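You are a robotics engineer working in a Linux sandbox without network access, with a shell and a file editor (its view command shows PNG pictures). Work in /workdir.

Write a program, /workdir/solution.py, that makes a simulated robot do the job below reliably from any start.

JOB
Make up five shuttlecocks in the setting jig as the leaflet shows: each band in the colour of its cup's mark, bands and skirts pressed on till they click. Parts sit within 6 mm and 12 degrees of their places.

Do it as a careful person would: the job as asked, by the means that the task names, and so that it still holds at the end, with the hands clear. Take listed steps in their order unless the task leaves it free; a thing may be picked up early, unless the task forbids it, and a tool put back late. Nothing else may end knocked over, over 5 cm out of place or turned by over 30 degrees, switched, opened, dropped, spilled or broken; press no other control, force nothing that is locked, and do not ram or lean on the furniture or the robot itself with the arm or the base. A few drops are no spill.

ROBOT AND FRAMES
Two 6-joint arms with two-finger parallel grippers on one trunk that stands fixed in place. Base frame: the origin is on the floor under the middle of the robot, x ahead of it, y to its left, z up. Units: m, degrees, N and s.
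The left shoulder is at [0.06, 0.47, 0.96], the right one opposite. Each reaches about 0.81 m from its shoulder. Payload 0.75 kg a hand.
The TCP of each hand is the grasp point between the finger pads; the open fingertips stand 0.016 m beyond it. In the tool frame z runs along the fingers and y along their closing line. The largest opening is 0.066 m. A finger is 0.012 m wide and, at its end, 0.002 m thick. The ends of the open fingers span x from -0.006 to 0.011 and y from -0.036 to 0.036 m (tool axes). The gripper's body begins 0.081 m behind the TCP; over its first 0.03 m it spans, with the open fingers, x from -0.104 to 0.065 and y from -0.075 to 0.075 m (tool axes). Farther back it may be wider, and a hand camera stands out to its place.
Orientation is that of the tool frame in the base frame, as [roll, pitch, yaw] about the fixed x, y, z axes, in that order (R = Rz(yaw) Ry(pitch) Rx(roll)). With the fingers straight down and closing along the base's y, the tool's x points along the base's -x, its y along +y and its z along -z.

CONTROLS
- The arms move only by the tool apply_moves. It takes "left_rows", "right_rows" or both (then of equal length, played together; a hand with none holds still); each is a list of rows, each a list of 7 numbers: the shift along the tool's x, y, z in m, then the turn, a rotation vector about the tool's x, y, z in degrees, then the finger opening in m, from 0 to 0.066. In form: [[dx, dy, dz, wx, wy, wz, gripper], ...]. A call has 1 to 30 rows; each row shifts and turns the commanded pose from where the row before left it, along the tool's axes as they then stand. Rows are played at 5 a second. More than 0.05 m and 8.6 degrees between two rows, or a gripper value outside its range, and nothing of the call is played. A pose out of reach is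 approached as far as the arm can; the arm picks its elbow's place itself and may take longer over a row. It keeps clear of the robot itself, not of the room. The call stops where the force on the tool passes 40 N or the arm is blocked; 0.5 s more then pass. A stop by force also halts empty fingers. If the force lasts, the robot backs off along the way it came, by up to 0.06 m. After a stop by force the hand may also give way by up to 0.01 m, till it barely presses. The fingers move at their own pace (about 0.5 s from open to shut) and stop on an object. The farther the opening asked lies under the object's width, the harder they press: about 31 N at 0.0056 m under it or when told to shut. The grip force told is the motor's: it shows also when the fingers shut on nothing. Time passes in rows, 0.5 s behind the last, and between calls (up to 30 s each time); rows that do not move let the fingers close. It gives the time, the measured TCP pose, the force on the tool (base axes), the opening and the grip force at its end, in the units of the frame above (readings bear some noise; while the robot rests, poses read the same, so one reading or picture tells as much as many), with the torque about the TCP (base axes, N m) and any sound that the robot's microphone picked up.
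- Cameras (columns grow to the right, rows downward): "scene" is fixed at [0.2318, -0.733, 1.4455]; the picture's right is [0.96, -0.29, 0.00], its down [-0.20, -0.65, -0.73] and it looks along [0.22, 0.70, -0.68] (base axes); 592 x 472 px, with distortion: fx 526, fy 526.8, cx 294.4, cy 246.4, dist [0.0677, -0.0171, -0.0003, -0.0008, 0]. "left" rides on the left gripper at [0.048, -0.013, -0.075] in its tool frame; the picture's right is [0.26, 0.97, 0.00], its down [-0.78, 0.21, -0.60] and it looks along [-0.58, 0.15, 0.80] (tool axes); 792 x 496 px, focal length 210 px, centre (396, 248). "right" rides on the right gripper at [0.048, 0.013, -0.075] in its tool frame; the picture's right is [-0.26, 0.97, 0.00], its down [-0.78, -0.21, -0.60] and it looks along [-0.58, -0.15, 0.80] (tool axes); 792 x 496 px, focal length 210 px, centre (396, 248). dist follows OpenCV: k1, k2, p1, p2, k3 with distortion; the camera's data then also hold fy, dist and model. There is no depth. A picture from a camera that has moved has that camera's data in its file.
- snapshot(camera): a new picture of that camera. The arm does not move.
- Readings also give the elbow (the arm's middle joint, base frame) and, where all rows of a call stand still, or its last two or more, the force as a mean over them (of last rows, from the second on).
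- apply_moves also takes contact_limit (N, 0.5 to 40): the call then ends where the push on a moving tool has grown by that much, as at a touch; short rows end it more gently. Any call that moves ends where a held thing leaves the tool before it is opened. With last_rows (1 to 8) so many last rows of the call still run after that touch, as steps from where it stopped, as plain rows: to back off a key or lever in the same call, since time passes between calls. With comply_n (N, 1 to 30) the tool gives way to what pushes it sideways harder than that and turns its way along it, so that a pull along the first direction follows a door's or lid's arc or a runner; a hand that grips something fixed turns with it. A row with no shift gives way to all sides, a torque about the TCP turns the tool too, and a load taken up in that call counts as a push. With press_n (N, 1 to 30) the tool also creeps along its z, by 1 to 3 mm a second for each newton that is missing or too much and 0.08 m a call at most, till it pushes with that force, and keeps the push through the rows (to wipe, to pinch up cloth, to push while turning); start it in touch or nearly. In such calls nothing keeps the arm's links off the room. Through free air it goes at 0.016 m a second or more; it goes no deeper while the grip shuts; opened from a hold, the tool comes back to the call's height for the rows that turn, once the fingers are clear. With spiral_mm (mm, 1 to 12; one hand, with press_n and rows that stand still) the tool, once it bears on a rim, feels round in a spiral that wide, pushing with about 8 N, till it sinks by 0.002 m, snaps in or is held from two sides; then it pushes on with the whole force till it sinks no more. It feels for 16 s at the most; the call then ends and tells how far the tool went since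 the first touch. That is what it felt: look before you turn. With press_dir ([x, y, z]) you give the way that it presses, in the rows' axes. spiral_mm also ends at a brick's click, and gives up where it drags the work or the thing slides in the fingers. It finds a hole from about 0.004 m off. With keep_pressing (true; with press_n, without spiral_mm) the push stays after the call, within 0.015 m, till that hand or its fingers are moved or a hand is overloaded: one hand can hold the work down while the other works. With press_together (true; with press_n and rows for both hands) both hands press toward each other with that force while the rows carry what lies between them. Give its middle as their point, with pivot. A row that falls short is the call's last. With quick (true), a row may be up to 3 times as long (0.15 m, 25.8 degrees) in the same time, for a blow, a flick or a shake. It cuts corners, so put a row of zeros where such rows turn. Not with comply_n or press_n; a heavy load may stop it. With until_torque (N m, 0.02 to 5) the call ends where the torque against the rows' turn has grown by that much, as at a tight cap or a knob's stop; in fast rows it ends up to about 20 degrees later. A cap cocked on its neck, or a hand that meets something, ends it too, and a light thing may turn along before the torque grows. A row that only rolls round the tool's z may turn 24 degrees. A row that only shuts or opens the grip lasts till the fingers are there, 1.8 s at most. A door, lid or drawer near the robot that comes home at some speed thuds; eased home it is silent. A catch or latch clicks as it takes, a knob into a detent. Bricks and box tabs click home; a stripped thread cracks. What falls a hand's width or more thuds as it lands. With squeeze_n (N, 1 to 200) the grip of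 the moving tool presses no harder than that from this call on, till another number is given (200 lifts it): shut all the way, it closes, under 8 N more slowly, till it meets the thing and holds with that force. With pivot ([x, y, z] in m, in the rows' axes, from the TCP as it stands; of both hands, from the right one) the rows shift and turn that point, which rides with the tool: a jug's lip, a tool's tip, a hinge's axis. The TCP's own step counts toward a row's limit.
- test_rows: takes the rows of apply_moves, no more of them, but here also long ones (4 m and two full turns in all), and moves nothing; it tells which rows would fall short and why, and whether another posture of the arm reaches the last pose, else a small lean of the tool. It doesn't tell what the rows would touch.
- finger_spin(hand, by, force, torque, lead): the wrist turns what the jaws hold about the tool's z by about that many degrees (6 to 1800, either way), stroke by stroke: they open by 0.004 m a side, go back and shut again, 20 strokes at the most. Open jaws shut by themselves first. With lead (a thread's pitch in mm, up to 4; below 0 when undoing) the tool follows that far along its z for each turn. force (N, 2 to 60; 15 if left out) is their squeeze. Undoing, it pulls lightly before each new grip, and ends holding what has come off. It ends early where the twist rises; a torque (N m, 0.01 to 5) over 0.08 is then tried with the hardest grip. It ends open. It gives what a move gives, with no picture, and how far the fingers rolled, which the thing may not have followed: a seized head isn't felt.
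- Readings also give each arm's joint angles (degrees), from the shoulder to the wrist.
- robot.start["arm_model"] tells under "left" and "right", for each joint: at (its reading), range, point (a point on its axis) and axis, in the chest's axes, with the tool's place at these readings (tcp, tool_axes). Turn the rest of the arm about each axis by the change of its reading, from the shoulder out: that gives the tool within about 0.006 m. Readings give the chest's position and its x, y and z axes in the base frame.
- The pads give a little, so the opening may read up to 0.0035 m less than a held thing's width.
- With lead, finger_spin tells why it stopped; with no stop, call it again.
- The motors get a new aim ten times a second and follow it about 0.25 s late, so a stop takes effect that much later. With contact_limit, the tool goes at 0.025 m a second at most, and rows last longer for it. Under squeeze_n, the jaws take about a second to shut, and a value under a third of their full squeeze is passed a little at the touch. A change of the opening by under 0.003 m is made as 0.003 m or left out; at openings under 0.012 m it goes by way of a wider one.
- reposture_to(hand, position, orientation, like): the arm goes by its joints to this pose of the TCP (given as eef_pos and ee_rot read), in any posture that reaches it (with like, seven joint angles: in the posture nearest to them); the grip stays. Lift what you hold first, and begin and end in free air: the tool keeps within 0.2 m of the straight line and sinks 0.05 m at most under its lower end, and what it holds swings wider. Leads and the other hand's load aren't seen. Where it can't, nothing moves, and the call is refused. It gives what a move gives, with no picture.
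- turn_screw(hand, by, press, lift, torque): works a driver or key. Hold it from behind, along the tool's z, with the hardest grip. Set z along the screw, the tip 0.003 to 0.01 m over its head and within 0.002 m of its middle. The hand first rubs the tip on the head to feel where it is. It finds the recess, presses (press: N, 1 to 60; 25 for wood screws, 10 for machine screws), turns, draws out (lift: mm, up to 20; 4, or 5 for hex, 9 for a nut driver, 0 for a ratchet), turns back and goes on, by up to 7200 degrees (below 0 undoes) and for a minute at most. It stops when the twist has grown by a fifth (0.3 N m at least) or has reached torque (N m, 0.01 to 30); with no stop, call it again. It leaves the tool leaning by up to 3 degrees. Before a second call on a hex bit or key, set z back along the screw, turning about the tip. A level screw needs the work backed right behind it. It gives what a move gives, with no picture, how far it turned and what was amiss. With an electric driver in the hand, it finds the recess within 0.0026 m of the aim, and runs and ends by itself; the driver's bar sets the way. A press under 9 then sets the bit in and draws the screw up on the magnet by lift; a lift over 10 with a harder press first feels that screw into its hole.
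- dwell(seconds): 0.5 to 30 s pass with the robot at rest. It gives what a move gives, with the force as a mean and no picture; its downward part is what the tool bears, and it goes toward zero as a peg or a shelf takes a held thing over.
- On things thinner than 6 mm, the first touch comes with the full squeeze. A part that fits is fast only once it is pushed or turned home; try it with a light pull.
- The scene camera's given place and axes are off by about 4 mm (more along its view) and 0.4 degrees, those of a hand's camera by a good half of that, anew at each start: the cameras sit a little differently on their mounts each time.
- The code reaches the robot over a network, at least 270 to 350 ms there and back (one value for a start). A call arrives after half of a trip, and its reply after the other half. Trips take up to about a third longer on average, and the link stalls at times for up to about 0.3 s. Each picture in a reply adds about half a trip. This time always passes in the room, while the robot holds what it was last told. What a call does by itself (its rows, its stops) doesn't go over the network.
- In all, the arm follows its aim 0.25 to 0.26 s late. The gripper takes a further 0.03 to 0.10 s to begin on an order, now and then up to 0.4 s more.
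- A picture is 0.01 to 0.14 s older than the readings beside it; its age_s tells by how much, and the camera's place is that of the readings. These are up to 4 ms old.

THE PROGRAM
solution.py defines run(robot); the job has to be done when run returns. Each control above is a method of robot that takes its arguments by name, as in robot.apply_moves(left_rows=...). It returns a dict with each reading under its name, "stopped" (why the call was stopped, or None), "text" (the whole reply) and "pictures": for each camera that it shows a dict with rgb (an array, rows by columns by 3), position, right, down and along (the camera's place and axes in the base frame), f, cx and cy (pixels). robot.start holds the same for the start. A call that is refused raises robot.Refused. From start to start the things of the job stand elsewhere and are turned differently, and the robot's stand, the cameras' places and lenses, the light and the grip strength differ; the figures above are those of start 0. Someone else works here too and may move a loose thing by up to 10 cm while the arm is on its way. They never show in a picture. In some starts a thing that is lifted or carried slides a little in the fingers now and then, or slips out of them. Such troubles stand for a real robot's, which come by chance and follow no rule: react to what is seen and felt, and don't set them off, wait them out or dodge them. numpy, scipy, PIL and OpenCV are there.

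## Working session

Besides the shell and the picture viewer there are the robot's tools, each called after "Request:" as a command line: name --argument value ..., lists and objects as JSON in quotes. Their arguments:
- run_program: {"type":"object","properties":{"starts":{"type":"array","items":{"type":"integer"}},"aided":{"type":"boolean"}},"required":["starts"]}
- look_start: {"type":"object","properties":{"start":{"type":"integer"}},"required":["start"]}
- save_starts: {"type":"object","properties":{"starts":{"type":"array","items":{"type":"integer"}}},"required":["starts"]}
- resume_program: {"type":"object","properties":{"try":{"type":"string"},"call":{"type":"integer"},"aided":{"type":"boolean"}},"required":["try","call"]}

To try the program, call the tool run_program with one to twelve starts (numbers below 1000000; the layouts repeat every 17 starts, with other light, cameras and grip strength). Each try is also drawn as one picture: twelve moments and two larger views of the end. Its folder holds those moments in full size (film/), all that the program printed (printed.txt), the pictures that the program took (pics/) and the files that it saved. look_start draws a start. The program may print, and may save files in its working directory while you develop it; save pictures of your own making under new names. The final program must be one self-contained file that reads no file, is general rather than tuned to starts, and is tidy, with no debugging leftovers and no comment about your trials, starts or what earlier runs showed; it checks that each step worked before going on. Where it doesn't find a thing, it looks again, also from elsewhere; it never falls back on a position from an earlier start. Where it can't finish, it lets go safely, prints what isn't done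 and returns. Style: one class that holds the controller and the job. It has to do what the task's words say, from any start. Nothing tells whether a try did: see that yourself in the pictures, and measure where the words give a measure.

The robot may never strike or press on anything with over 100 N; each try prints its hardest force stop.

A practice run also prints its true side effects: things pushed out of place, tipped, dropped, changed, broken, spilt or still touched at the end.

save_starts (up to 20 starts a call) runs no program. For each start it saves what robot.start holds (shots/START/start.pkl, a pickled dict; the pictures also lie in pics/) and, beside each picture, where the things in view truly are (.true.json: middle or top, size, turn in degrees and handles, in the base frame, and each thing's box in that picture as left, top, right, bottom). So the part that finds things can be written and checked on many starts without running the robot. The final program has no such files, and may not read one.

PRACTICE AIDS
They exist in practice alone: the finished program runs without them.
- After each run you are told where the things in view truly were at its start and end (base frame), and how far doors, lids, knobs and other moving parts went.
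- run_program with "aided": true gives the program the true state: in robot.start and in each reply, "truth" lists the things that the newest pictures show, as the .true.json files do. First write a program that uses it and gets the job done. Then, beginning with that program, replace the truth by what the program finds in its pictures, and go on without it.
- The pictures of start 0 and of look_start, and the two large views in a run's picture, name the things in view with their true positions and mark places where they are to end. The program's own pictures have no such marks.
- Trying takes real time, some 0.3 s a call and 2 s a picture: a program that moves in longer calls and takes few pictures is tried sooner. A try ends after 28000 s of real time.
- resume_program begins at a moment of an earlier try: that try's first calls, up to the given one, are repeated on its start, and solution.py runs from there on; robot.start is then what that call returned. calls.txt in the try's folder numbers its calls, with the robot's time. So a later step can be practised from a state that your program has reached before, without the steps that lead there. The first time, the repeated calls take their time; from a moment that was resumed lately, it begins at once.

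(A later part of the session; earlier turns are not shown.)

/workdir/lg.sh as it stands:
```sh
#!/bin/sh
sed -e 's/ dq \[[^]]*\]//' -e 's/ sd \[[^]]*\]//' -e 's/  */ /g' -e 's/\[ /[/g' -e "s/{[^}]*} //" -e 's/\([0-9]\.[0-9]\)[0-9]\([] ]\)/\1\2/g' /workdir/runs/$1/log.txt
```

```bash
cd /workdir && cat src/e_core.py
```

```text
# ---------------------------------------------------------------- the controller and the job

# What lies between an arm's readings and its true pose: joint offsets, sag, slack, a nudge of its base, one of its tool.
OFFSETS, SAG, SLACK, BASE, TOOL = (slice(first, first + 6) for first in range(0, 30, 6))
SLACK_SIGMA = np.array([.05, .08, .08, .2, .25, .1]) * DEG
ARM_DOUBT = spread(np.array([1.5, 1, 1, 3.5, 2.5, 2, 0, .4, .5, .3, .4, 0]) * DEG, SLACK_SIGMA,
                   [12, 12, 6, .4 * DEG, .4 * DEG, DEG, 1, 1, 1, .2 * DEG, .2 * DEG, 0])
# How far a joint's command has to lead it, by: nothing, the weight on it, the way it moves, that way times the weight.
LEAD = np.array([(0, 0, .15, 0), (0, -.82, .33, .36), (0, -.75, .48, 0), (0, -.3, .13, 0), (0, -.1, .22, 0), (0, 0, .17, 0)]) * DEG
LEAD_SIGMA = np.array([(.03, 0, .05, 0), (.2, .2, .15, .15), (.2, .25, .15, .15), (.08, .2, .06, 0), (.08, .15, .08, .05),
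                       (.05, 0, .08, 0)]) * DEG
STILL = np.array([.03, .03, .04, .1, .07, .3]) * DEG
GUARD = np.array([.08, .13, .16, .05, .1, .1]) * DEG
STIFFNESS = np.array([40, 265, 220, 120, 120, 50]) * 1000.


def lead_terms(joints, way):
    weight = weight_on(joints)
    return np.c_[np.ones(6), weight, way, way * abs(weight)]


class ShuttleJob:
    def __init__(self, robot):
        self.robot = robot
        self.station = pose((0, 0, TABLE_HEIGHT))
        self.arms = [SimpleNamespace(name=name, errors=np.zeros(30), doubt=ARM_DOUBT, camera=HAND_CAMERA[name],
                                     table=None, opening=OPEN, lead=LEAD.copy(), way=np.zeros(6), joints=None,
                                     lead_doubt=np.array([spread(row) for row in LEAD_SIGMA]))
                     for name in SHOULDER]
        self.left, self.right = self.arms
        self.note(robot.start)

    # ------------------------------------------------------------ where the hands truly are

    def note(self, reply):
        """Takes over the readings of a reply."""
        self.reply = reply
        for arm in self.arms:
            axes = Rotation.from_euler('xyz', reply[arm.name + '_ee_rot'], degrees=True).as_matrix()
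            joints = backward(pose(np.array(reply[arm.name + '_eef_pos']) * 1000 - SHOULDER[arm.name], axes))
            if arm.joints is not None:
                kept = np.ones(30)
                kept[SLACK] = np.exp(-length(joints - arm.joints) / (60 * DEG))
                arm.errors, arm.doubt = arm.errors * kept, arm.doubt * np.outer(kept, kept) + ARM_DOUBT * (1 - kept ** 2)
            arm.joints, arm.width = joints, reply[arm.name + '_width'] * 1000
            arm.force = np.array(reply[arm.name + '_wrist_force'])

    def base(self, arm, errors):
        return inverse(self.station) @ pose(SHOULDER[arm.name]) @ nudge(errors[BASE])

    def tool(self, arm, errors=None):
        """The tool's true pose in the station."""
        errors = arm.errors if errors is None else errors
        links = arm.joints + errors[OFFSETS] + errors[SLACK] + errors[SAG] * weight_on(arm.joints)
        return self.base(arm, errors) @ forward(links)[0] @ nudge(errors[TOOL])

    def joints_for(self, arm, tool):
        """The readings at which the tool truly has a pose."""
        errors = arm.errors
        links = backward(inverse(self.base(arm, errors)) @ tool @ inverse(nudge(errors[TOOL])))
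        joints = links - errors[OFFSETS] - errors[SLACK]
        return joints - errors[SAG] * weight_on(joints)

    def snapshot(self, arm):
        """A view from a hand's camera, with the fingers marked as covering it."""
        view = develop(self.robot.snapshot(camera=arm.name)['pictures'][arm.name], arm.table)
        arm.table = view.table
        for side in (1, -1):
            hide(view, apply(inverse(arm.camera), (FINGER_HULL + (0, arm.width / 2, 0)) * (1, side, 1)))
        view.pose = self.tool(arm) @ arm.camera
        return view

    def look(self, arm):
        """Takes a picture and learns from the station's edges in it where the hand truly is."""
        view = self.snapshot(arm)
        for _ in range(2):
            tool = self.tool(arm)
            effect = np.array([between(np.eye(4), inverse(self.tool(arm, arm.errors + 1e-4 * change)) @ tool)
                               for change in np.eye(30)]).T / 1e-4
            doubt = effect @ arm.doubt @ effect.T + spread([.15] * 3, [.07 * DEG] * 3)
            match = fit(view, inverse(arm.camera), doubt, station_outline(tool))
            view.placed = match.hits >= 40 and match.quality > .2
            if view.placed:
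                gain = arm.doubt @ effect.T @ np.linalg.inv(doubt)
                arm.doubt = arm.doubt - gain @ (doubt - match.doubt) @ gain.T
                arm.errors = arm.errors + gain @ match.step
                view.pose = tool @ inverse(nudge(match.step)) @ arm.camera
            break
        view.match = match
        return view

    def calibrate_camera(self, arm):
        """Finds how the camera sits on the hand from the open fingers in its picture."""
        view = develop(self.robot.snapshot(camera=arm.name)['pictures'][arm.name])
        frame = inverse(HAND_CAMERA[arm.name])
        match = fit(view, frame, spread([2.5] * 3, [.2 * DEG] * 3), finger_outline(arm.width))
        if match.quality > .5:
            arm.camera = inverse(frame @ nudge(match.step))
        return match.quality > .5

    def find_station(self):
        """Slides a plan of the station over what all three cameras see of the table."""
        self.station = pose((0, 0, TABLE_HEIGHT))
        picture = self.robot.snapshot(camera='scene')['pictures']['scene']
        scene = develop(picture)
        scene.pose = inverse(self.station) @ pose(np.array(picture['position']) * 1000,
                                                  np.array([picture[axis] for axis in ('right', 'down', 'along')]).T)
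        cell, layers = 4, np.array([layer(name) for name in ('table', 'tray', 'pale')])
        ground = np.moveaxis(np.mgrid[-100:1000:cell, -700:800:cell, 5:6], 0, -1)[:, :, 0]
        seen = 0
        for view, blur in [(scene, 1)] + [(self.snapshot(arm), 4) for arm in self.arms]:
            pixels = project(view, apply(inverse(view.pose), ground))
            seen = seen + cv2.GaussianBlur(share(view, pixels[:, :, None], layers).astype(np.float32), (0, 0), blur)
        corner, best = np.array([-200, -360]), -np.inf
        for yaw in np.arange(-20, 21) * DEG:
            plan = np.zeros((150, 220, 3), np.float32)
            for margin in (16, 0):
                for middle, half, _, _, colour, _ in PLATES:
                    outline = middle + np.array([(1, 1), (1, -1), (-1, -1), (-1, 1)]) * np.add(half, margin)
                    value = (1, -1, -1) if margin else (-1, 1, 0) if colour == 'tray' else (-1, 0, 1)
                    fill_hull(plan, ((outline @ about_z(yaw)[:2, :2].T - corner) / cell)[:, ::-1], value)
            _, score, _, (column, row) = cv2.minMaxLoc(cv2.matchTemplate(seen, plan, cv2.TM_CCORR))
            if score > best:
                best, found = score, pose((*(ground[row, column, :2] - corner), TABLE_HEIGHT), about_z(yaw))
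        self.station = found

    # ------------------------------------------------------------ moving

    def reposture(self, arm, joints):
        """Goes to these joints through free air; afterwards the arm's command is known for certain."""
        arm.command = forward(joints)[0]
        self.note(self.robot.reposture_to(
            hand=arm.name, position=((arm.command[:3, 3] + SHOULDER[arm.name]) / 1000).tolist(),
            orientation=Rotation.from_matrix(arm.command[:3, :3]).as_euler('xyz', degrees=True).tolist()))

    def play(self, arm, commands, **options):
        """Sends commanded poses as rows; tells whether all of them were played."""
        rows = []
        for command in commands:
            step = between(np.eye(4), inverse(arm.command) @ command)
            for pieces in range(int(max(length(step[:3]) / 48, length(step[3:]) / (8.4 * DEG))) + 1, 0, -1):
                step = between(np.eye(4), inverse(arm.command) @ command) / pieces
                shift, degrees = step[:3].round(1), (step[3:] / DEG).round(2)
                rows.append([*(shift / 1000).tolist(), *degrees.tolist(), arm.opening / 1000])
                arm.command = arm.command @ nudge(np.r_[shift, degrees * DEG])
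        for first in range(0, len(rows), 30):
            self.note(self.robot.apply_moves(**{arm.name + '_rows': rows[first:first + 30]}, **options))
            if self.reply['stopped']:
                arm.command = forward(arm.joints)[0]
                return False
        return True

    def command_for(self, arm, joints, way, push=0.):
        """The command that brings the joints to a place as they move this way and push the tool down."""
        lead = (lead_terms(joints, way) * arm.lead).sum(1)
        return forward(joints + lead - push * forward(joints)[1][2] / STIFFNESS)[0]

    def learn_lead(self, arm, way, moved):
        """Refines the friction and droop of the joints that have just moved through free air."""
        terms, lead = lead_terms(arm.joints, way), backward(arm.command) - arm.joints
        for joint in np.flatnonzero(moved):
            doubt = arm.lead_doubt[joint] + spread(LEAD_SIGMA[joint] * .06)
            scatter = terms[joint] @ doubt @ terms[joint] + (.12 * DEG) ** 2
            surprise = np.clip(lead[joint] - terms[joint] @ arm.lead[joint], -2 * scatter ** .5, 2 * scatter ** .5)
            gain = doubt @ terms[joint] / scatter
            arm.lead[joint] += gain * surprise
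            arm.lead_doubt[joint] = doubt - np.outer(gain, gain) * scatter

    def take_up(self, arm, way, push=0.):
        """Commands that wind the joints up against their friction without moving them yet."""
        start, end = backward(arm.command), backward(self.command_for(arm, arm.joints, way * (0, .7, .6, 0, .3, 0), push))
        count = int(length(between(arm.command, forward(end)[0])[:3]) / 2.5) + 1
        return [forward(joints)[0] for joints in np.linspace(start, end, count + 1)[1:]]

    def move(self, arm, *goals, pace=30., free=True):
        """Moves the tool along straight lines through true poses, slowly near them and by pace mm a row between."""
        path, start = [arm.joints], self.tool(arm)
        ways = []
        for goal in goals:
            step, first_of_last = between(start, goal), len(path)
            span, gone = max(length(step[:3]), 220 * length(step[3:]), 1e-3), 0.
            while gone < span:
                stride = min(pace, 1 + gone + 6 * (goal is not goals[0]), .5 + .5 * (span - gone) + 6 * (goal is not goals[-1]))
                stride = min(stride, span - gone) + 1e-9
                gone += stride
                part = step * gone / span
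                path.append(self.joints_for(arm, pose(start[:3, 3] + part[:3], turn(part[3:]) @ start[:3, :3])))
                rate = (path[-1] - path[-2]) / stride * span
                ways.append(np.sign(rate) * (abs(rate) > STILL))
            start = goal
        for stage in range(first_of_last, len(path) - 1):
            path[stage] = path[-1] - ways[-1] * np.maximum(ways[-1] * (path[-1] - path[stage]), GUARD) * (ways[stage - 1] == ways[-1]) * (ways[-1] != 0) \
                + (path[stage] - path[-1]) * ((ways[stage - 1] != ways[-1]) | (ways[-1] == 0))
        commands = self.take_up(arm, ways[0]) + [self.command_for(arm, *stage) for stage in zip(path[1:], ways)]
        done = self.play(arm, commands + commands[-1:])
        arm.aim, arm.way, arm.travel = path[-1], ways[-1], rate
        if done and free:
            self.learn_lead(arm, ways[-1], abs(rate) > .5 * DEG)
        return done

    def settle(self, arm, goal, within=.5, tries=8):
        """Creeps to a pose till the readings agree with it."""
        for _ in range(tries):
            if length(between(self.tool(arm), goal)[:3] * (1, 1, .5)) < within or not self.move(arm, goal, pace=1.5):
                break

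    def push_step(self, arm, goal, push):
        joints = self.joints_for(arm, goal)
        way = np.sign(joints - arm.joints) * (abs(joints - arm.joints) > 2 * STILL)
        end = backward(self.command_for(arm, joints, way, push))
        count = int(length(between(arm.command, forward(end)[0])[:3]) / 1.5) + 1
        commands = [forward(joints)[0] for joints in np.linspace(backward(arm.command), end, count + 1)[1:]]
        return self.play(arm, commands + 2 * commands[-1:])

    def grip(self, arm, opening, **options):
        arm.opening = opening
        return self.play(arm, [arm.command] * 2, **options)

    def over(self, arm, place, held, swing=0.):
        """The tool's pose that has a held part upright at a place, swung by an angle out of the arm's plane."""
        out = place - self.base(arm, arm.errors)[:3, 3]
        return pose(place, about_z(np.arctan2(out[1], out[0]) + swing)) @ inverse(held)

    def lookout(self, arm, bearing=48., reach=350., height=210., tilt=25.):
        """Joints from which a hand's camera overlooks the table."""
        heading = about_z(-np.sign(SHOULDER[arm.name][1]) * bearing * DEG)
        return backward(pose(heading @ (reach, 0, TABLE_HEIGHT + height - SHOULDER[arm.name][2]),
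                             heading @ about_y(np.pi - tilt * DEG)))


def grasp(height, tilt, depth=13.):
    """A part's pose in the tool when the pads meet it at a height, depth beyond the TCP, leaning by tilt."""
    return pose((2.8, 0, depth)) @ inverse(pose(height * UP, about_y(np.pi - tilt)))
```

```bash
cd /workdir && cat dev/x_base.py dev/x4.py dev/lib.py dev/show.py dev/t4.py
```

```text
import pickle, time, traceback
np.set_printoptions(suppress=True, linewidth=250, precision=2)
class Spy:
    def __init__(s, robot):
        s.r = robot; s.start = robot.start; s.Refused = robot.Refused; s.n = 0; s.truth = robot.start.get('truth')
    def __getattr__(s, k):
        f = getattr(s.r, k)
        def g(**kw):
            s.n += 1
            r = f(**kw)
            if r.get('truth'): s.truth = r['truth']
            s.lastpic = r.get('pictures') or getattr(s, '__dict__').get('lastpic')
            return r
        return g
class X(ShuttleJob):
    def __init__(s, robot):
        s.log = []; s.txt = open('log.txt', 'w')
        super().__init__(Spy(robot))
    def say(s, *a):
        print('[%d]' % s.robot.n, *a, file=s.txt, flush=True)
    def extra(s):
        return [l for l in s.reply['text'].split('\n') if l and not l.startswith(('left_', 'right_', 'clock', 'chest', 'left joints allow', 'right joints allow', 'stops so far'))]
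    def play(s, arm, commands, **kw):
        r = super().play(arm, commands, **kw)
        if s.extra(): s.say('TEXT', [l[:170] for l in s.extra()])
        return r
    def move(s, arm, *goals, **kw):
        lag = arm.lead.copy(); q0 = arm.joints
        r = super().move(arm, *goals, **kw)
        e = between(goals[-1], s.tool(arm)); Z = about_z(arm.joints[0])
        s.log.append(dict(kind='move', hand=arm.name, n=s.robot.n, q=arm.joints, q0=q0, aim=arm.aim, way=arm.way, travel=arm.travel, cmd=backward(arm.command), lag=lag, pace=kw.get('pace', 25), force=arm.force))
        s.say('move', arm.name[0], kw, 'at', s.tool(arm)[:3, 3], 'err', e[:3] @ Z, 'dq', (arm.joints - arm.aim) / DEG, 'F', arm.force @ Z, 'w %.1f' % arm.width)
        return r
    def grip(s, arm, opening, **kw):
        r = super().grip(arm, opening, **kw)
        s.say('grip', arm.name[0], opening, kw, 'w %.1f' % arm.width, s.reply[arm.name + '_grasp_force'], 'at', s.tool(arm)[:3, 3], 'F', arm.force @ about_z(arm.joints[0]))
        return r
    def look(s, arm, tag='', **kw):
        T0 = s.tool(arm)
        v = super().look(arm, **kw); m = v.match; e = between(T0, v.pose @ inverse(arm.camera)); Z = about_z(arm.joints[0])
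        s.say('look', arm.name[0], tag, 'innov', e[:3] @ Z, e[3:] @ Z / DEG, m.hits, '%.2f' % m.quality, 'sd', np.sqrt(np.diag(m.doubt))[:3])
        s.log.append(dict(kind='look', hand=arm.name, tag=tag, n=s.robot.n, q=arm.joints, pose=v.pose, camera=arm.camera, T0=T0, step=m.step, doubt=m.doubt, hits=m.hits, quality=m.quality, width=arm.width, truth=s.robot.truth, station=s.station, errors=arm.errors, way=arm.way, force=arm.force, table=v.table, held=getattr(arm, 'held', None)))
        return v
    def things(s, word):
        return [dict(t, at=np.array(t['centre']) * 1000 - s.o) for t in s.robot.truth if word in t['name']]
    def tell(s, word, near):
        c = sorted(s.things(word), key=lambda t: length(t['at'][:2] - near[:2]))
        if c: s.say('TRUTH', c[0]['name'], c[0]['at'], 'tilt', c[0].get('tilt'), c[0]['foot_top_z'])
    def boot(s):
        if s.robot.truth:
            s.o = np.array([t for t in s.robot.truth if t['name'].startswith('red')][0]['centre']) * 1000 - (0, -266, 19)
            s.first = s.things('')
        for arm in s.arms: s.reposture(arm, s.lookout(arm))
        for arm in s.arms: s.say('cam', s.calibrate_camera(arm), arm.camera[:3, 3])
        s.find_station(); s.say('station', s.station[:3, 3], np.arctan2(s.station[1, 0], s.station[0, 0]) / DEG, getattr(s, 'o', None))
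        for arm in s.arms: s.look(arm, 'first')
    def home(s, arm):
        T = s.tool(arm)
        if T[2, 3] < 140: s.move(arm, lifted(T, 140 - T[2, 3]))
        s.reposture(arm, s.lookout(arm))
    def push_step(s, arm, goal, push):
        r = super().push_step(arm, goal, push); Z = about_z(arm.joints[0])
        s.say('push', push, 'at', s.tool(arm)[:3, 3], 'err', between(goal, s.tool(arm))[:3] @ Z, 'F', arm.force @ Z, 'w %.1f' % arm.width)
        return r
    def tilt_for(s, arm, height, *places):
        for t in range(0, 60):
            if all(s.joints_for(arm, s.over(arm, p + (0, 0, dz), grasp(height, t * DEG)))[2] > 28 * DEG for p in places for dz in (0, 90)): return t * DEG
    def go_to(s, arm, T, above, z=125):
        T0 = s.tool(arm)
        assert s.joints_for(arm, T)[4] > 15 * DEG
        s.move(arm, lifted(T0, max(0, z - T0[2, 3])), lifted(T, z - T[2, 3]), lifted(T, above))
    def main(s):
        try: s.go()
        except Exception: traceback.print_exc(); s.say(traceback.format_exc())
        pickle.dump(s.log, open('log.pkl', 'wb')); print('calls', s.robot.n, 'clock', s.reply['clock'])
class X1(X):
    def pick(s, arm, kind, at, held, opening, above, **kw):
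        T = s.over(arm, at, held); arm.opening = opening; arm.held = None
        s.go_to(arm, T, above + 8); s.look(arm, kind + ' above')
        s.settle(arm, lifted(T, above)); s.move(arm, T, pace=2); s.look(arm, kind + ' around')
        s.grip(arm, 0, **kw)
        now = s.tool(arm); h = inverse(now) @ T @ held; h[1, 3] = 0; arm.held = h
        s.look(arm, kind + ' gripped'); s.tell(kind, at)
        s.move(arm, lifted(T, 15), pace=3); s.look(arm, kind + ' lifted'); s.tell(kind, at); s.say('expect', (s.tool(arm) @ h)[:3, 3])
    def put(s, arm, kind, at, above, touch, force, opening, z=125):
        T = s.over(arm, at, arm.held)
        s.go_to(arm, T, above + 8, z); s.look(arm, kind + ' over'); s.tell(kind, at); s.say('expect', (s.tool(arm) @ arm.held)[:3, 3])
        s.settle(arm, lifted(T, above)); s.look(arm, kind + ' hover')
        s.move(arm, lifted(T, touch), pace=1.5, free=False); s.look(arm, kind + ' touch'); s.tell(kind, at)
        push = 0
        while push < force:
            h = (s.tool(arm) - T)[2, 3]
            ok = s.push_step(arm, lifted(T, h - 1.2), push)
            click = 'heard' in s.reply['text']
            if (s.tool(arm) - T)[2, 3] > h - .7 or h < -3: push += 3
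            if click: s.look(arm, kind + ' pressing'); s.tell(kind, at)
            if click or not ok or h < -3: break
        if force: s.push_step(arm, s.tool(arm), 0)
        s.grip(arm, opening); s.move(arm, lifted(s.tool(arm), 25), pace=3); s.look(arm, kind + ' left'); s.tell(kind, at); s.tell('cork', at)
        arm.held = None
    def wedge(s, arm, at, tilt):
        arm.opening = 48
        T = s.over(arm, at, grasp(56, tilt, 16))
        s.move(arm, lifted(T, 18)); s.settle(arm, lifted(T, 18), .7, 3); s.move(arm, lifted(T, 6), pace=2, free=False); s.look(arm, 'skirt wedge'); push = 0
        while push < 31:
            h = (s.tool(arm) - T)[2, 3]
            ok = s.push_step(arm, lifted(T, h - 1.5), push)
            if (s.tool(arm) - T)[2, 3] > h - .8: push += 3
            if 'heard' in s.reply['text'] or not ok or h < -12: break
        s.look(arm, 'skirt wedged'); s.tell('skirt', at)
        s.push_step(arm, s.tool(arm), 0); s.grip(arm, 35); s.move(arm, lifted(T, 30), pace=3); s.look(arm, 'skirt unwedged'); s.tell('skirt', at)
    def go(s):
        s.boot()
        L, R = s.arms
        for arm, cork, cup in ((R, 4, 4), (L, 0, 0), (L, 1, 2)):
            a, b = np.r_[SEATS['cork'][cork], 6], np.r_[CUPS[cup], 8]
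            s.pick(arm, 'cork', a, grasp(20.5, s.tilt_for(arm, 20, a, b)), 38, 9, squeeze_n=200); s.put(arm, 'cork', b, 13, 9, 6, 34)
            if arm is R: s.home(R)
        a, b = np.r_[SEATS['skirt'][4], 7], np.r_[CUPS[2], 25.6]
        s.pick(L, 'skirt', a, grasp(65, 28 * DEG, 6), 66, 16, squeeze_n=200); s.put(L, 'skirt', b, 9, 4, 30, 66, 170)
        a, b = np.r_[SEATS['skirt'][1], 7], np.r_[CUPS[0], 25.6]
        s.pick(L, 'skirt', a, grasp(65, 20 * DEG, 6), 66, 16, squeeze_n=12); s.put(L, 'skirt', b, 9, 4, 3, 66, 170); s.wedge(L, b, 28 * DEG)
        a, b = np.r_[SEATS['skirt'][0], 7], np.r_[SEATS['cork'][4], 6]
        s.pick(L, 'skirt', a, grasp(65, 0, 6), 66, 16, squeeze_n=12); s.put(L, 'skirt', b, 9, 3, 3, 66, 170); s.home(L)
        a, b = np.r_[SEATS['cork'][4], 6], np.r_[CUPS[4], 25.6]
        s.pick(R, 'skirt', a, grasp(65, 0, 6), 66, 16, squeeze_n=200); s.put(R, 'skirt', b, 9, 4, 30, 66, 130)
        a = np.r_[min((t['at'][:2] for t in s.first if 'cone' in t['name']), key=lambda p: abs(length(p + s.o[:2] - (60, -470)) - 500)), 0]
        s.pick(R, 'cone', a, grasp(63, 20 * DEG, 11), 40, 18); s.put(R, 'cone', np.r_[CUPS[4], 44], 25, 5, 3, 30, 180); s.home(R)
def run(robot): X1(robot).main()
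import pickle,glob,time,sys,json,os
for f in sorted(glob.glob('/workdir/src/[a-y]_*.py')): exec(compile(open(f).read(),f,'exec'))
sys.path.insert(0,'/workdir/dev'); from mont import mont
from PIL import Image
np.set_printoptions(suppress=True,linewidth=250,precision=2)
def looks(run): return [dict(l,run=run) for l in pickle.load(open(f'/workdir/runs/{run}/log.pkl','rb')) if l.get('kind')=='look']
import functools
@functools.lru_cache(None)
def picmap(run):
    ns=[int(x.split()[0]) for x in open(f'/workdir/runs/{run}/calls.txt') if 'snapshot' in x]
    fs=sorted((f for f in glob.glob(f'/workdir/runs/{run}/pics/*.png') if not os.path.basename(f).startswith('000')),key=lambda f:int(os.path.basename(f).split('_')[0]))
    return dict(zip(ns,fs))
def raw(l):
    f=glob.glob(f"/workdir/runs/{l['run']}/p{l['n']:04d}.*") or [picmap(l['run'])[l['n']]]
    return np.array(Image.open(f[0]).convert('RGB'))
def getview(l):
    rgb=raw(l)
    v=develop(dict(rgb=rgb,f=209.6,cx=396,cy=248),l.get('table')); v.pose=l['pose']; v.raw=rgb
    for side in (1,-1): hide(v, apply(inverse(l['camera']), (FINGER_HULL + (0, l['width'] / 2, 0)) * (1, side, 1)))
    return v
def side_view(v,xy,zr=(-5,35),hw=22,res=.1):
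    "resample on the vertical plane through xy facing the camera"
    e=v.pose[:3,3];d=unit(np.r_[xy-e[:2],0]);t=np.cross(d,UP)
    Z,U=np.mgrid[zr[1]:zr[0]:-res,-hw:hw:res]
    P=np.r_[xy,0]+U[...,None]*t+Z[...,None]*UP
    uv=project(v,apply(inverse(v.pose),P)).astype(np.float32)
    return cv2.remap(v.raw,uv,None,cv2.INTER_CUBIC)
def gaze(v,p,half=25,size=380,gamma=.7):
    "virtual camera looking at p; returns image and projector"
    e=v.pose[:3,3];z=unit(p-e);x=unit(np.cross(z,UP));y=np.cross(z,x);k=size/2/half*length(p-e)
    B,A=np.mgrid[:size,:size]-(size-1)/2
    P=e+100*(z+A[...,None]/k*x+B[...,None]/k*y)
    im=cv2.remap(v.raw,project(v,apply(inverse(v.pose),P)).astype(np.float32),None,cv2.INTER_CUBIC)
    im=(255*(im/255)**gamma).astype(np.uint8)
    def pr(Q):
        Q=Q-e; return np.stack([Q@x/(Q@z),Q@y/(Q@z)],-1)*k+(size-1)/2
    return im,pr
def ring(r,z,n=48): a=np.arange(n)*2*np.pi/n; return np.c_[r*np.cos(a),r*np.sin(a),np.full(n,z)]
def dots(im,uv,c=(255,0,0),r=1):
    for u in uv: cv2.circle(im,tuple(int(round(x*8)) for x in np.clip(u,-5000,5000)),int(r*8),c,-1,cv2.LINE_AA,3)

def overlay(v,T,m,half,c,size=300):
    im,pr=gaze(v,apply(T,(0,0,c)),half,size)
    if m.hits:
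        P=apply(T,m.edges.points);good=m.found&(abs(m.rest)<1.5*m.edges.sigma)
        dots(im,pr(P[good]),(255,255,0),1);dots(im,pr(P[~good]),(255,0,255),1)
    return im
from lib import *
run=sys.argv[1];ns=[int(a) for a in sys.argv[2:]]
L={l['n']:l for l in looks(run)};ims=[]
for n in ns:
    a=raw(L.get(n,dict(run=run,n=n)));a=np.ascontiguousarray((255*(a/255)**.7).astype(np.uint8)[:400,96:696][::-1,::-1]);cv2.putText(a,'%d %s'%(n,L.get(n,{}).get('tag','')),(5,15),0,.5,(255,255,0));ims.append(a)
mont(ims,'/workdir/pics/a.png',3 if len(ims)>4 else 2,.85 if len(ims)>4 else 1.2)
from lib import *
ims=[]
for l in looks('012_start1'):
    kind,st=(l['tag'].split()+[''])[:2]
    if l['held'] is None or st in('pressing','left'):continue
    v=getview(l);t=time.time();col='green' if l['hand']=='right' else 'blue'
    c={'cork':20,'band':3,'skirt':66}[kind]
    A=np.eye(6);A[0,4]=-c;A[1,3]=c
    F=inverse(l['camera'])@l['held'];m=fit(v,F,A@spread(3,.3,3,np.array([2,6,.01])*DEG)@A.T,part_outline(kind,col))
    T=v.pose@F@nudge(m.step);tr=min((x for x in l['truth'] if kind in x['name']),key=lambda x:length(np.array(x['centre'])*1000-(335,-50,740)-T[:3,3]))
    print(l['n'],l['tag'],m.step[:3],m.step[3:5]/DEG,m.hits,'%.2f'%m.quality,np.sqrt(np.diag(m.doubt))[:3],'vs truth',apply(T,(0,0,{'cork':11.4,'band':2.9,'skirt':33.7}[kind]))-(np.array(tr['centre'])*1000-(335,-50,740)),'%.1f'%(np.arccos(T[2,2])/DEG),tr['tilt'],'%.2fs'%(time.time()-t))
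    ims.append(overlay(v,T,m,45 if kind=='skirt' else 22,c*.6))
mont(ims,'/workdir/pics/a.png',5)
```

```bash
cd /workdir && ./lg.sh 013_start1 | head -150; ls runs runs/013_start1
```

```text
[3] cam True [48.5 -13.8 -72.6]
[4] cam True [45.6 12.2 -72.9]
[7] station [336. -44. 740.] 0.0 [335. -50. 740.]
[8] look l first innov [-3.7 4.5 1.7] [0.3 -0.3 -2.0] 141 0.48
[9] look r first innov [7.6 10.8 6.6] [1.2 -3.2 0.4] 184 0.61
[10] move r at [1.9 25.0 56.8] err [-0.8 -1.1 0.3] F [1.5 -0.5 4.2 ] w 38.1
[11] look r cork above innov [0.9 -1.9 -0.9] [0.3 -0.1 0.0] 343 0.69
[12] move r at [2.3 26.1 47.4 ] err [0.3 -0.8 -1.1 ] F [-14.7 -0.4 2.6 ] w 38.1
[13] move r at [2.6 28.1 49.6] err [2.1 0.0 1.1] F [14.0 -0.1 -5.1 ] w 38.1
[14] move r at [2.2 26.5 48.8] err [0.5 -0.5 0.3] F [16.7 0.8 -3.8 ] w 38.1
[15] move r at [1.6 26.8 48.8] err [0.5 0.0 0.3] F [12.6 -0.3 -4.4 ] w 38.1
[16] move r at [1.6 26.8 48.8] err [0.5 0.0 0.3] F [8.9 0.2 -5.2 ] w 38.1
[17] move r at [1.4 26.5 49.5 ] err [0.1 0.0 1. ] F [16.6 -0.5 -5.2 ] w 38.1
[18] move r at [1.6 26.9 49.0] err [0.6 0.1 0.5] F [-10.6 -0.1 2.1 ] w 38.1
[19] move r at [2.9 26.8 49.1] err [1.2 -0.9 0.6] F [-1.6 0.2 2.5 ] w 38.1
[20] move r at [3. 26.8 38.6] err [1.1 -1.0 -0.8] F [2.1 0.1 2.9 ] w 38.1
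[21] look r cork around innov [0.1 0.0 0.0] [-0.0 0.0 0.0] 305 0.63
[22] grip r 0 w 22.6 33.3 at [3.0 26.7 38.6] F [2.2 -0.2 4.1 ]
[23] look r cork gripped innov [0.0 0.0 -0.1] [0.0 -0.0 -0.0] 287 0.58
[23] TRUTH blank cork [1. 24. 18.] tilt 1 [0.746, 0.769]
[24] move r at [1.5 27.2 54.4] err [0.8 0.4 -0.0] F [3.4 -0.7 -4.8 ] w 22.6
[25] look r cork lifted innov [-0.0 -0.4 0.2] [-0.0 0.0 -0. ] 324 0.65
[25] TRUTH blank cork [0. 24. 34.] tilt 1 [0.762, 0.785]
[25] expect [-0.2 23.5 22.0]
[26] move r at [133.1 -144.5 60.5] err [0.5 1.0 -1.1] F [-4.2 -0.7 1.9 ] w 22.6
[27] look r cork over innov [-2.2 -0.2 -1.2] [-0.1 0.2 -0.0] 267 0.58
[27] TRUTH blank cork [128. -148. 38.] tilt 1 [0.766, 0.7]
[27] expect [128.0 -148.2 26.6]
[28] move r at [134.7 -146.2 53.1] err [0.9 -1.2 -0.5 ] F [-7.7 0.1 1.7 ] w 22.6
[29] move r at [134. -145.2 55.3] err [0.8 0.0 1.7 ] F [14.6 -0.1 -4. ] w 22.6
[30] move r at [133.2 -145.9 53.0] err [-0.1 -0.1 -0.6] F [0.0 -0.1 2.2 ] w 22.6
[31] look r cork hover innov [-0.1 -0.1 0.1 ] [-0.0 -0.0 -0.0] 265 0.59
[32] move r at [133.6 -145.6 49.7] err [0.3 -0.1 0.0] F [-11.7 0.3 2.6 ] w 22.6
[33] look r cork touch innov [-0.1 -0.0 0.1] [-0.0 -0.0 -0.0] 274 0.63
[33] TRUTH blank cork [130. -148. 29.] tilt 1 [0.757, 0.7]
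[34] push 0 at [134.0 -145.2 49.6] err [0.9 0. 1.0] F [8.9 0.0 -5.5 ] w 22.6
[35] push 3 at [133.3 -145.4 48.8] err [0.2 0.2 0.3] F [7.6 -0.0 -4. ] w 22.6
[36] push 3 at [133.0 -146.1 45.1] err [-0.4 -0.1 -2.4] F [-10.1 -0.4 2.3 ] w 22.6
[37] push 3 at [133.0 -146.1 42.0] err [-0.3 -0.1 -1.9] F [-2.6 0.3 2.9 ] w 22.6
[38] push 3 at [133.3 -145.8 41.8] err [0.0 -0.0 1.0] F [3.7 -0.8 1.4 ] w 22.6
[39] push 0 at [133.3 -145.6 41.7] err [0.0 0.1 -0.1] F [-2.3 0.1 -1.7 ] w 22.6
[40] grip r 34 w 34.4 0.1 at [133.3 -145.6 41.7] F [-3.0 0.4 -1.5 ]
[41] move r at [133.9 -144.9 69.3] err [0.9 0.2 2.5] F [2.9 0.2 -6.1 ] w 34.4
[42] look r cork left innov [0.0 -0.3 0.6] [-0.0 0.0 0.0] 228 0.50
[42] TRUTH blank cork [130. -148. 20.] tilt 0 [0.748, 0.771]
[42] TRUTH blank cork [130. -148. 20.] tilt 0 [0.748, 0.771]
[43] move r at [134.4 -143.7 140.5] err [1.1 1.0 0.5] F [-0.5 -0.1 -5.7 ] w 34.4
[45] move l at [1.2 213.4 56.5] err [-0.0 -0.6 0.0] F [2.7 -0.6 3.5 ] w 38.1
[46] look l cork above innov [0.0 -0.1 -0.9] [-0.3 -0.0 -0.1] 176 0.40
[47] move l at [1.1 214.1 47.3] err [-0.6 -0.3 -1.1] F [0.2 -0.3 4.2 ] w 38.1
[48] move l at [2.3 213.8 48.0] err [0.4 0.3 -0.4] F [1.2 0.7 -5.4 ] w 38.1
[49] move l at [1.3 213.2 48.0] err [0.1 -0.8 -0.4] F [9.3 -0.9 -4.3 ] w 38.1
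[50] move l at [1.1 213.7 48.0] err [-0.3 -0.6 -0.4] F [5.6 -0.4 -5.6 ] w 38.1
[51] move l at [2.3 214.1 48.4] err [0.1 0.5 -0.0] F [-1.7 0.3 -4.5 ] w 38.1
[52] move l at [2.2 213.3 48.3] err [0.7 -0.0 -0.1] F [9.8 -0.8 -4.3 ] w 38.1
[53] move l at [2.2 213.3 48.3] err [0.7 -0.0 -0.1] F [9.9 -1.4 -4.2 ] w 38.1
[54] move l at [2.2 213.3 48.3] err [0.7 -0.0 -0.1] F [5.7 -0.4 -4.4 ] w 38.1
[55] move l at [2.1 214.4 39.6 ] err [-0.1 0.5 0.1 ] F [3.3 -0.3 3.7 ] w 38.1
[56] look l cork around innov [0.1 -0.1 -0.0] [-0.0 0.0 -0.0] 171 0.37
[57] grip l 0 w 22.6 32.7 at [2.2 214.2 39.5] F [3.5 -0.3 4.4 ]
[58] look l cork gripped innov [0.0 -0.0 0.0] [-0.0 0.0 -0.0] 154 0.34
[58] TRUTH blank cork [0. 216. 18.] tilt 0 [0.746, 0.769]
[59] move l at [1.8 214.5 54.3] err [-0.5 0.4 -0.1] F [0.1 0.3 -7.6 ] w 22.6
[60] look l cork lifted innov [0.0 0.2 0.0] [0.0 -0.0 0.0] 157 0.35
[60] TRUTH blank cork [0. 217. 32.] tilt 0 [0.761, 0.784]
[60] expect [0.1 216.7 20.8]
[61] move l at [132.0 186.3 61.3] err [-0.1 0.1 -1.1] F [3.7 0.9 3.4 ] w 22.6
[62] look l cork over innov [0.6 -0.2 -0. ] [0.2 0.0 0.0] 299 0.58
[62] TRUTH blank cork [130. 188. 39.] tilt 0 [0.768, 0.791]
[62] expect [130.3 187.7 27.8]
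[63] move l at [131.5 186.3 52.7] err [-0.5 -0.2 -1.7] F [-5.6 0.0 2.2 ] w 22.6
[64] move l at [132.9 185.2 55.7] err [1.2 -0.2 1.2] F [0.2 0.8 -5. ] w 22.6
[65] move l at [132.1 186.3 53.9] err [-0.0 0.1 -0.5] F [11.9 -0.5 -1.3 ] w 22.6
[66] look l cork hover innov [-0.0 -0.0 0.1 ] [0.0 0.0 0.0] 290 0.56
[67] move l at [133.5 185.2 53.0] err [1.7 0.2 2.5] F [-8.3 0.6 3.2 ] w 22.6
[68] look l cork touch innov [-0.0 -0.0 -0.2] [0.0 0.0 0. ] 306 0.59
[68] TRUTH blank cork [131. 187. 31.] tilt 1 [0.759, 0.782]
[69] push 0 at [132.2 186.3 50.1] err [0.0 0.1 -1.5] F [-7.9 -0.0 2.3 ] w 22.6
[70] push 0 at [131.9 186.3 47.7] err [-0.2 -0.0 -1.2] F [-10.2 -0.6 2.9 ] w 22.6
[71] push 0 at [132.4 185.9 45.8] err [0.3 0.0 -0.7 ] F [11.2 0.3 -4.8 ] w 22.6
[72] push 0 at [132.5 186.0 46.0] err [0.3 0.1 1.4 ] F [-4.3 -1.0 3.2 ] w 22.6
[73] push 3 at [131.8 186.0 44.1] err [-0.1 -0.2 -0.7 ] F [0.3 0.3 3.7 ] w 22.6
[74] push 3 at [131.9 186.3 41.2] err [-0.2 -0.0 -1.7] F [-11.8 0.7 4.2 ] w 22.6
[75] push 3 at [132.2 186.2 41.1] err [0.0 0.1 1.1 ] F [-7.1 -0.0 8.3 ] w 22.6
[76] push 0 at [132.2 185.9 41.3] err [0.2 -0.1 0.2 ] F [0.0 -0.5 -0.8 ] w 22.6
[77] grip l 34 w 33.5 0.0 at [132.2 185.9 41.3] F [-0.8 0.3 -0.8 ]
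[78] move l at [132.6 186.0 66.2] err [0.2 0.3 -0.1] F [0.5 1.2 -6.8 ] w 33.5
[79] look l cork left innov [-0.1 -0.0 0.1] [0. 0.0 -0.0] 259 0.52
[79] TRUTH blank cork [130. 188. 20.] tilt 0 [0.748, 0.771]
[79] TRUTH blank cork [130. 188. 20.] tilt 0 [0.748, 0.771]
[80] move l at [-0.1 169.4 56.4] err [0.3 0.7 -0.2] F [3.2 -0.5 3.7 ] w 37.5
[81] look l cork above innov [-0.0 -0.2 0.2] [0.0 0.0 0.1] 195 0.55
[82] move l at [0.1 167.8 50.1] err [1.8 0. 1.4] F [-8.3 0.3 2.5 ] w 37.5
[83] move l at [-0.5 168.9 49.4] err [0.5 0.1 0.7] F [7.7 1.1 -1.5 ] w 37.5
[84] move l at [-0.1 169.0 49.5] err [0.6 0.5 0.8] F [-2.1 -0.1 2.1 ] w 37.5
[85] move l at [-0.1 168.0 48.9] err [1.4 -0.1 0.2] F [1.8 -0.9 2.5 ] w 37.5
[86] move l at [0.0 168.5 49.6] err [1.1 0.3 0.9] F [9.1 -0.1 -7.3 ] w 37.5
[87] move l at [-1.0 169.8 48.6] err [-0.5 0.2 -0.1 ] F [7.4 -0.3 -1.5 ] w 37.5
[88] move l at [0.5 167.8 49.7] err [2.0 0.3 1.0] F [-8.7 0.5 3.1 ] w 37.5
[89] move l at [0.0 167.7 49.6] err [1.8 -0.1 0.9] F [10.4 -0.4 -4.8 ] w 37.5
[90] move l at [0.1 169.2 39.1] err [0.6 0.8 -0.5] F [1.1 0.2 4.2 ] w 37.5
[91] look l cork around innov [0.0 0.0 0.0] [0.0 -0. 0.0] 177 0.50
[92] grip l 0 w 24.8 32.9 at [-0.3 168.3 39.5] F [4.1 0.5 2.4 ]
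[93] look l cork gripped innov [-0.0 -0.0 -0.0] [0.0 -0.0 0.0] 175 0.52
[93] TRUTH blank cork [0. 168. 18.] tilt 0 [0.746, 0.769]
[94] move l at [-1.3 169.2 54.3 ] err [-0.2 -0.3 -0.4 ] F [1.7 -0.2 -8.3 ] w 24.8
[95] look l cork lifted innov [0.0 0.1 0.0] [-0.0 0.0 -0.0] 188 0.55
[95] TRUTH blank cork [-1. 169. 32.] tilt 0 [0.761, 0.784]
[95] expect [-1.0 168.8 20.7]
[96] move l at [129.9 21.0 64.5] err [-0.3 0.5 1.9] F [-3.2 -0.0 3.3 ] w 24.8
[97] look l cork over innov [0.3 0.2 -0.2] [0.0 -0.0 -0. ] 268 0.71
[97] TRUTH blank cork [131. 21. 43.] tilt 0 [0.771, 0.794]
[97] expect [130.7 20.5 30.7]
[98] move l at [129.1 19.7 55.4 ] err [0.1 -0.7 0.8] F [4.9 0.1 2.7 ] w 24.8
[99] move l at [129.8 18.6 56.4 ] err [1.4 -0.9 1.8] F [-20.7 -0.9 1.5 ] w 24.8
[100] move l at [130.5 19.8 55.2] err [0.9 0.3 0.7] F [14.2 -0.6 -0.6 ] w 24.8
[101] move l at [129.2 21.3 53.6] err [-0.9 0.3 -0.8] F [25.1 0.4 -4.6 ] w 24.8
[102] move l at [131.7 19.4 56.0] err [2.0 1.0 1.5] F [-21. 0.9 2.4 ] w 24.8
[103] move l at [130.3 20.3 54.3] err [0.4 0.5 -0.1] F [25.6 -0.1 -4.8 ] w 24.8
[104] move l at [130.6 19.3 56.9] err [1.4 0.1 2.4] F [-20.0 -0.4 1.8 ] w 24.8
[105] move l at [130.6 19.4 55.8] err [1.3 0.2 1.3] F [24.3 0.3 -4.3 ] w 24.8
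[106] look l cork hover innov [0.1 0.2 -0.1] [0.0 0.0 0. ] 253 0.69
[107] move l at [130.4 20.2 50.6] err [0.5 0.5 0.1] F [3.2 0.3 3.4 ] w 24.8
[108] look l cork touch innov [0.0 -0.1 -0.0] [0. 0. -0.0] 251 0.69
[108] TRUTH blank cork [131. 20. 29.] tilt 0 [0.758, 0.781]
[109] push 0 at [130.1 20.4 50.1] err [0.2 0.4 0.7 ] F [-11.4 -0.4 2.8 ] w 24.8
[110] push 3 at [129.8 20.8 46.8] err [-0.2 0.4 -2.1 ] F [3.9 -1.2 3.3 ] w 24.8
[111] push 3 at [129.4 20.6 43.1] err [-0.3 0.0 -2.5 ] F [-7.1 -0.3 2.8 ] w 24.8
[112] push 3 at [129.8 20.2 42.0] err [0.1 0.0 0.1 ] F [-23.3 0.2 10.5 ] w 24.8
[113] push 3 at [129.9 20.1 42.0] err [0.3 0.0 1.1] F [-13.4 0.8 8.4 ] w 24.8
[114] push 0 at [129.7 20.0 42.1] err [-0.0 -0.2 0.1 ] F [-13.2 -0.1 -1.1 ] w 24.8
[115] grip l 34 w 33.8 0.1 at [129.9 19.8 42.7] F [-11.7 -0.5 -1.7 ]
[116] move l at [131.3 17.8 69.6] err [2.5 -0.2 1.9] F [-1.0 -1.3 -6.2 ] w 33.8
[117] look l cork left innov [-0.1 0.1 -0.0] [-0.0 -0.0 0.0] 286 0.77
[117] TRUTH blank cork [130. 20. 20.] tilt 0 [0.748, 0.771]
[117] TRUTH blank cork [130. 20. 20.] tilt 0 [0.748, 0.771]
[118] move l at [201.8 390.5 104.0] err [2.4 -0.9 1.4 ] F [2.0 -0.3 3.7 ] w 65.7
[119] look l skirt above innov [-0.0 0.5 0.4] [0.1 -0.0 -0.0] 40 0.31
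[120] move l at [202.1 392.5 95.1] err [2.3 1.0 0.5] F [1.7 -0.3 4. ] w 65.7
[121] move l at [199.9 390.5 96.0] err [0.7 -1.4 1.4] F [9.9 0.2 -4.8 ] w 65.7
[122] move l at [199.3 391.1 95.4] err [-0.0 -1.0 0.8] F [-4.1 -0.2 2. ] w 65.7
[123] move l at [198.5 392.1 94.6] err [-1.0 -0.2 0.0] F [-3.9 -0.8 2.6 ] w 65.7
[124] move l at [198.5 392.1 94.6] err [-1.0 -0.2 0.0] F [-1.8 -0.9 2.3 ] w 65.7
[125] move l at [198.5 392.1 94.6] err [-1.0 -0.2 0.0] F [-2.3 -0.8 2.1 ] w 65.7
[126] move l at [198.5 392.1 94.6] err [-1.0 -0.2 0.0] F [-6.5 -0.6 2.4 ] w 65.7
[127] move l at [198.4 392.4 93.9] err [-1.2 -0. -0.6] F [-6.5 -0.5 3.4 ] w 65.7
[128] move l at [200.2 392.6 79.2] err [0.4 0.6 0.6 ] F [2.3 0.9 4.1 ] w 65.7
[129] look l skirt around innov [0.1 -0.0 0.0] [-0.0 -0.0 0.0] 45 0.33
[130] grip l 0 w 61.7 33.0 at [200.0 391.9 79.0] F [-0.2 -0.3 3.5 ]
[131] look l skirt gripped innov [-0.0 0.0 -0.0] [0.0 0.0 0.0] 41 0.30
runs:
002_start7
004_start1
005_start1
006_start1
007_start1
007_start11
007_start3
008_start5
009_start1
009_start11
010_start1
011_start1
012_start1
013_start1

runs/013_start1:
calls.txt
film
film.png
log.pkl
log.txt
pics
printed.txt
solution.py
```

View /workdir/start0/pics/000_scene.png

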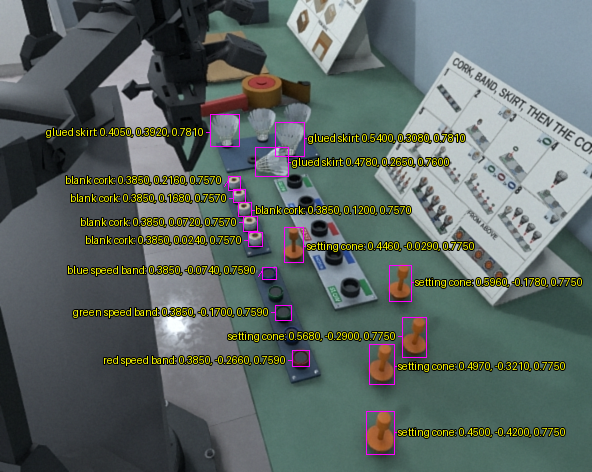

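View /workdir/start0/pics/000_left.png

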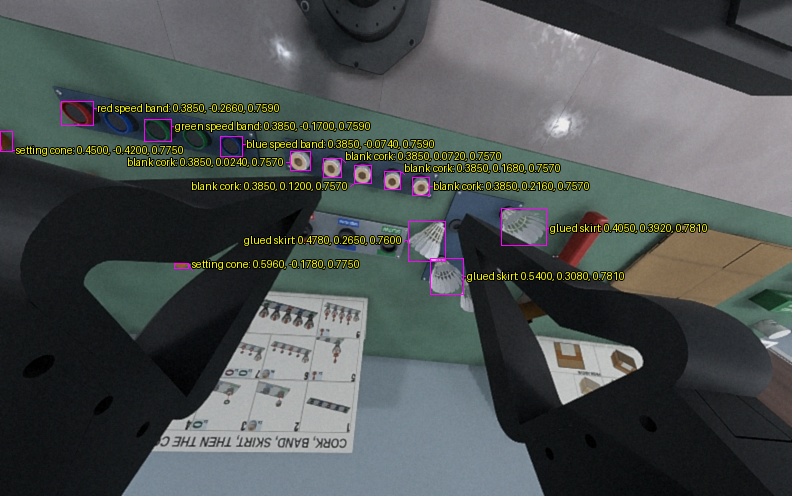

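View /workdir/start0/pics/000_right.png

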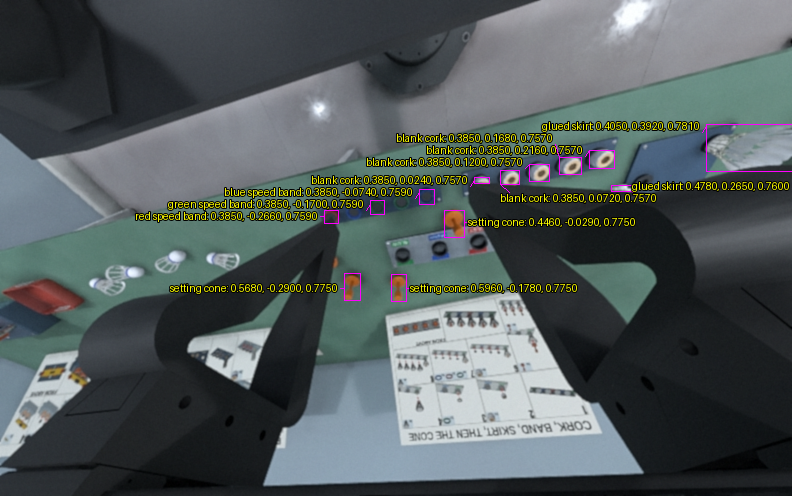

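```bash
cd /workdir && cat tools_truth.py dev/mont.py; ls shots shots/0 shots/0/pics; python - <<'E'
import json,glob,numpy as np
np.set_printoptions(suppress=True,linewidth=250,precision=0)
for n in list(range(35))+[41,51]:
    T={}
    for f in glob.glob(f'shots/{n}/pics/*.true.json'):
        d=json.load(open(f))
        d=d if isinstance(d,list) else d.get('things',d)
        for t in d: T[(t['name'],tuple(t['centre']))]=t
    red=[t for t in T.values() if t['name'].startswith('red')]
    if not red: print(n,'nored');continue
    o=np.array(red[0]['centre'])*1000-(0,-266,19)
    print(n,n%17,o[:2],[tuple((np.array(t['centre'])*1000-o)[:2].round().astype(int).tolist()) for t in T.values() if 'cone' in t['name']])
E
```

```text
import json,sys,pickle,os
import numpy as np
ss=[int(a) for a in sys.argv[1:]] or range(17)
for s in ss:
    seen={}
    for c in ['scene','left','right']:
        for t in json.load(open(f'shots/{s}/pics/000_{c}.true.json'))['things']:
            seen[(t['name'],tuple(t['centre']))]=t
    d=pickle.load(open(f'shots/{s}/start.pkl','rb'))
    red=[t for t in seen.values() if t['name'].startswith('red')][0]['centre']
    o=np.array(red)-[0,-.266,0.759]
    print('START',s,'org',o.round(3), 'chest',d['chest axes'][0])
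    out={}
    for k in sorted(seen):
        t=seen[k]; c=(np.array(t['centre'])-o)
        out.setdefault(t['name'].split()[-1],[]).append('(%d,%d,%d%s)'%(*np.round(c*1000),'' if t['tilt']==0 else ' T%d y%d'%(t['tilt'],t['yaw'])))
    for k,v in out.items(): print('    ',k,' '.join(v))
import sys
from PIL import Image
def mont(files,out,cols=2,scale=1.0,rot=False):
    ims=[Image.open(f).convert('RGB') if isinstance(f,str) else Image.fromarray(f) for f in files]
    if rot: ims=[i.rotate(180) for i in ims]
    ims=[i.resize((int(i.width*scale),int(i.height*scale)),Image.LANCZOS) for i in ims]
    w=max(i.width for i in ims);h=max(i.height for i in ims)
    W=Image.new('RGB',(w*cols,h*((len(ims)+cols-1)//cols)))
    for k,i in enumerate(ims): W.paste(i,((k%cols)*w,(k//cols)*h))
    W.save(out)
if __name__=='__main__':
    mont(sys.argv[4:],sys.argv[1],int(sys.argv[2]),float(sys.argv[3]))
shots:
0
1
10
11
12
13
14
15
16
17
18
19
2
20
21
22
23
24
25
26
27
28
29
3
30
31
32
33
34
4
41
5
51
6
7
8
9

shots/0:
pics
start.pkl

shots/0/pics:
000_left.json
000_left.png
000_left.true.json
000_right.json
000_right.png
000_right.true.json
000_scene.json
000_scene.png
000_scene.true.json
0 0 [385.   0.] [(211, -178), (183, -290), (65, -420), (61, -29), (112, -321)]
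1 1 [335. -50.] [(257, -159), (57, -241), (228, -355), (250, -58), (287, -258)]
2 2 [335. -50.] [(48, -367), (224, -137), (-20, -347), (114, -369), (305, -270)]
3 3 [435.  50.] [(234, 126), (-58, -327), (228, -101), (257, -326), (15, -374)]
4 4 [335. -50.] [(216, -336), (56, -119), (-55, -204), (253, -229), (88, -358)]
5 5 [335. -50.] [(259, -169), (254, -34), (123, -263), (295, -351), (161, -197)]
6 6 [ 335. -100.] [(-54, -127), (217, -166), (85, -223), (235, 13), (-4, -404)]
7 7 [435.  50.] [(-59, -17), (163, -324), (260, -221), (171, -223), (75, -202)]
8 8 [335. -50.] [(83, -328), (-40, -321), (-59, -242), (160, -254), (382, -366)]
9 9 [335. -50.] [(227, 53), (188, -330), (219, -84), (123, -237), (195, -15)]
10 10 [335. -50.] [(164, -222), (241, -385), (54, -384), (325, -256), (276, -153)]
11 11 [385.   0.] [(314, -345), (67, -296), (169, -229), (324, -420), (183, -316)]
12 12 [335. -50.] [(113, -407), (145, -336), (245, 1), (255, -121), (14, -354)]
13 13 [435.  50.] [(240, -352), (245, -157), (128, -230), (70, -119), (118, -359)]
14 14 [335. -50.] [(118, -248), (-54, -62), (230, -155), (59, -86), (23, -390)]
15 15 [335. -50.] [(-56, -233), (419, -209), (-23, -413), (230, -163), (71, -246)]
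16 16 [435.  50.] [(148, -417), (54, -66), (230, -126), (253, -417), (152, -280)]
17 0 [385.   0.] [(211, -177), (183, -290), (65, -420), (61, -29), (112, -321)]
18 1 [335. -50.] [(256, -159), (57, -241), (227, -355), (250, -58), (287, -258)]
19 2 [335. -50.] [(48, -367), (224, -137), (-20, -347), (114, -369), (305, -270)]
20 3 [435.  50.] [(234, 126), (-58, -327), (228, -101), (257, -326), (15, -374)]
21 4 [335. -50.] [(217, -336), (56, -119), (-55, -204), (253, -229), (88, -358)]
22 5 [335. -50.] [(259, -169), (254, -34), (123, -263), (294, -351), (161, -197)]
23 6 [ 335. -100.] [(-54, -127), (217, -166), (84, -224), (235, 13), (-4, -404)]
24 7 [435.  50.] [(-59, -17), (163, -324), (260, -221), (171, -223), (75, -202)]
25 8 [335. -50.] [(83, -328), (-40, -321), (-59, -242), (160, -254), (382, -366)]
26 9 [335. -50.] [(227, 52), (188, -331), (219, -84), (123, -237), (195, -15)]
27 10 [335. -50.] [(163, -222), (240, -386), (54, -384), (325, -257), (276, -153)]
28 11 [385.   0.] [(314, -345), (67, -296), (169, -229), (324, -420), (183, -316)]
29 12 [335. -50.] [(113, -407), (145, -336), (245, 1), (255, -121), (14, -354)]
30 13 [435.  50.] [(240, -352), (245, -157), (128, -230), (70, -119), (118, -359)]
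31 14 [335. -50.] [(118, -248), (-54, -62), (230, -155), (59, -86), (23, -390)]
32 15 [335. -50.] [(-56, -233), (419, -209), (-23, -413), (230, -163), (71, -246)]
33 16 [435.  50.] [(148, -417), (54, -66), (230, -126), (253, -417), (152, -279)]
34 0 [385.   0.] [(211, -177), (183, -290), (65, -420), (61, -29), (112, -321)]
41 7 [435.  50.] [(-59, -17), (163, -324), (260, -221), (171, -223), (75, -202)]
51 0 [385.   0.] [(211, -178), (183, -290), (65, -420), (61, -29), (112, -321)]
```

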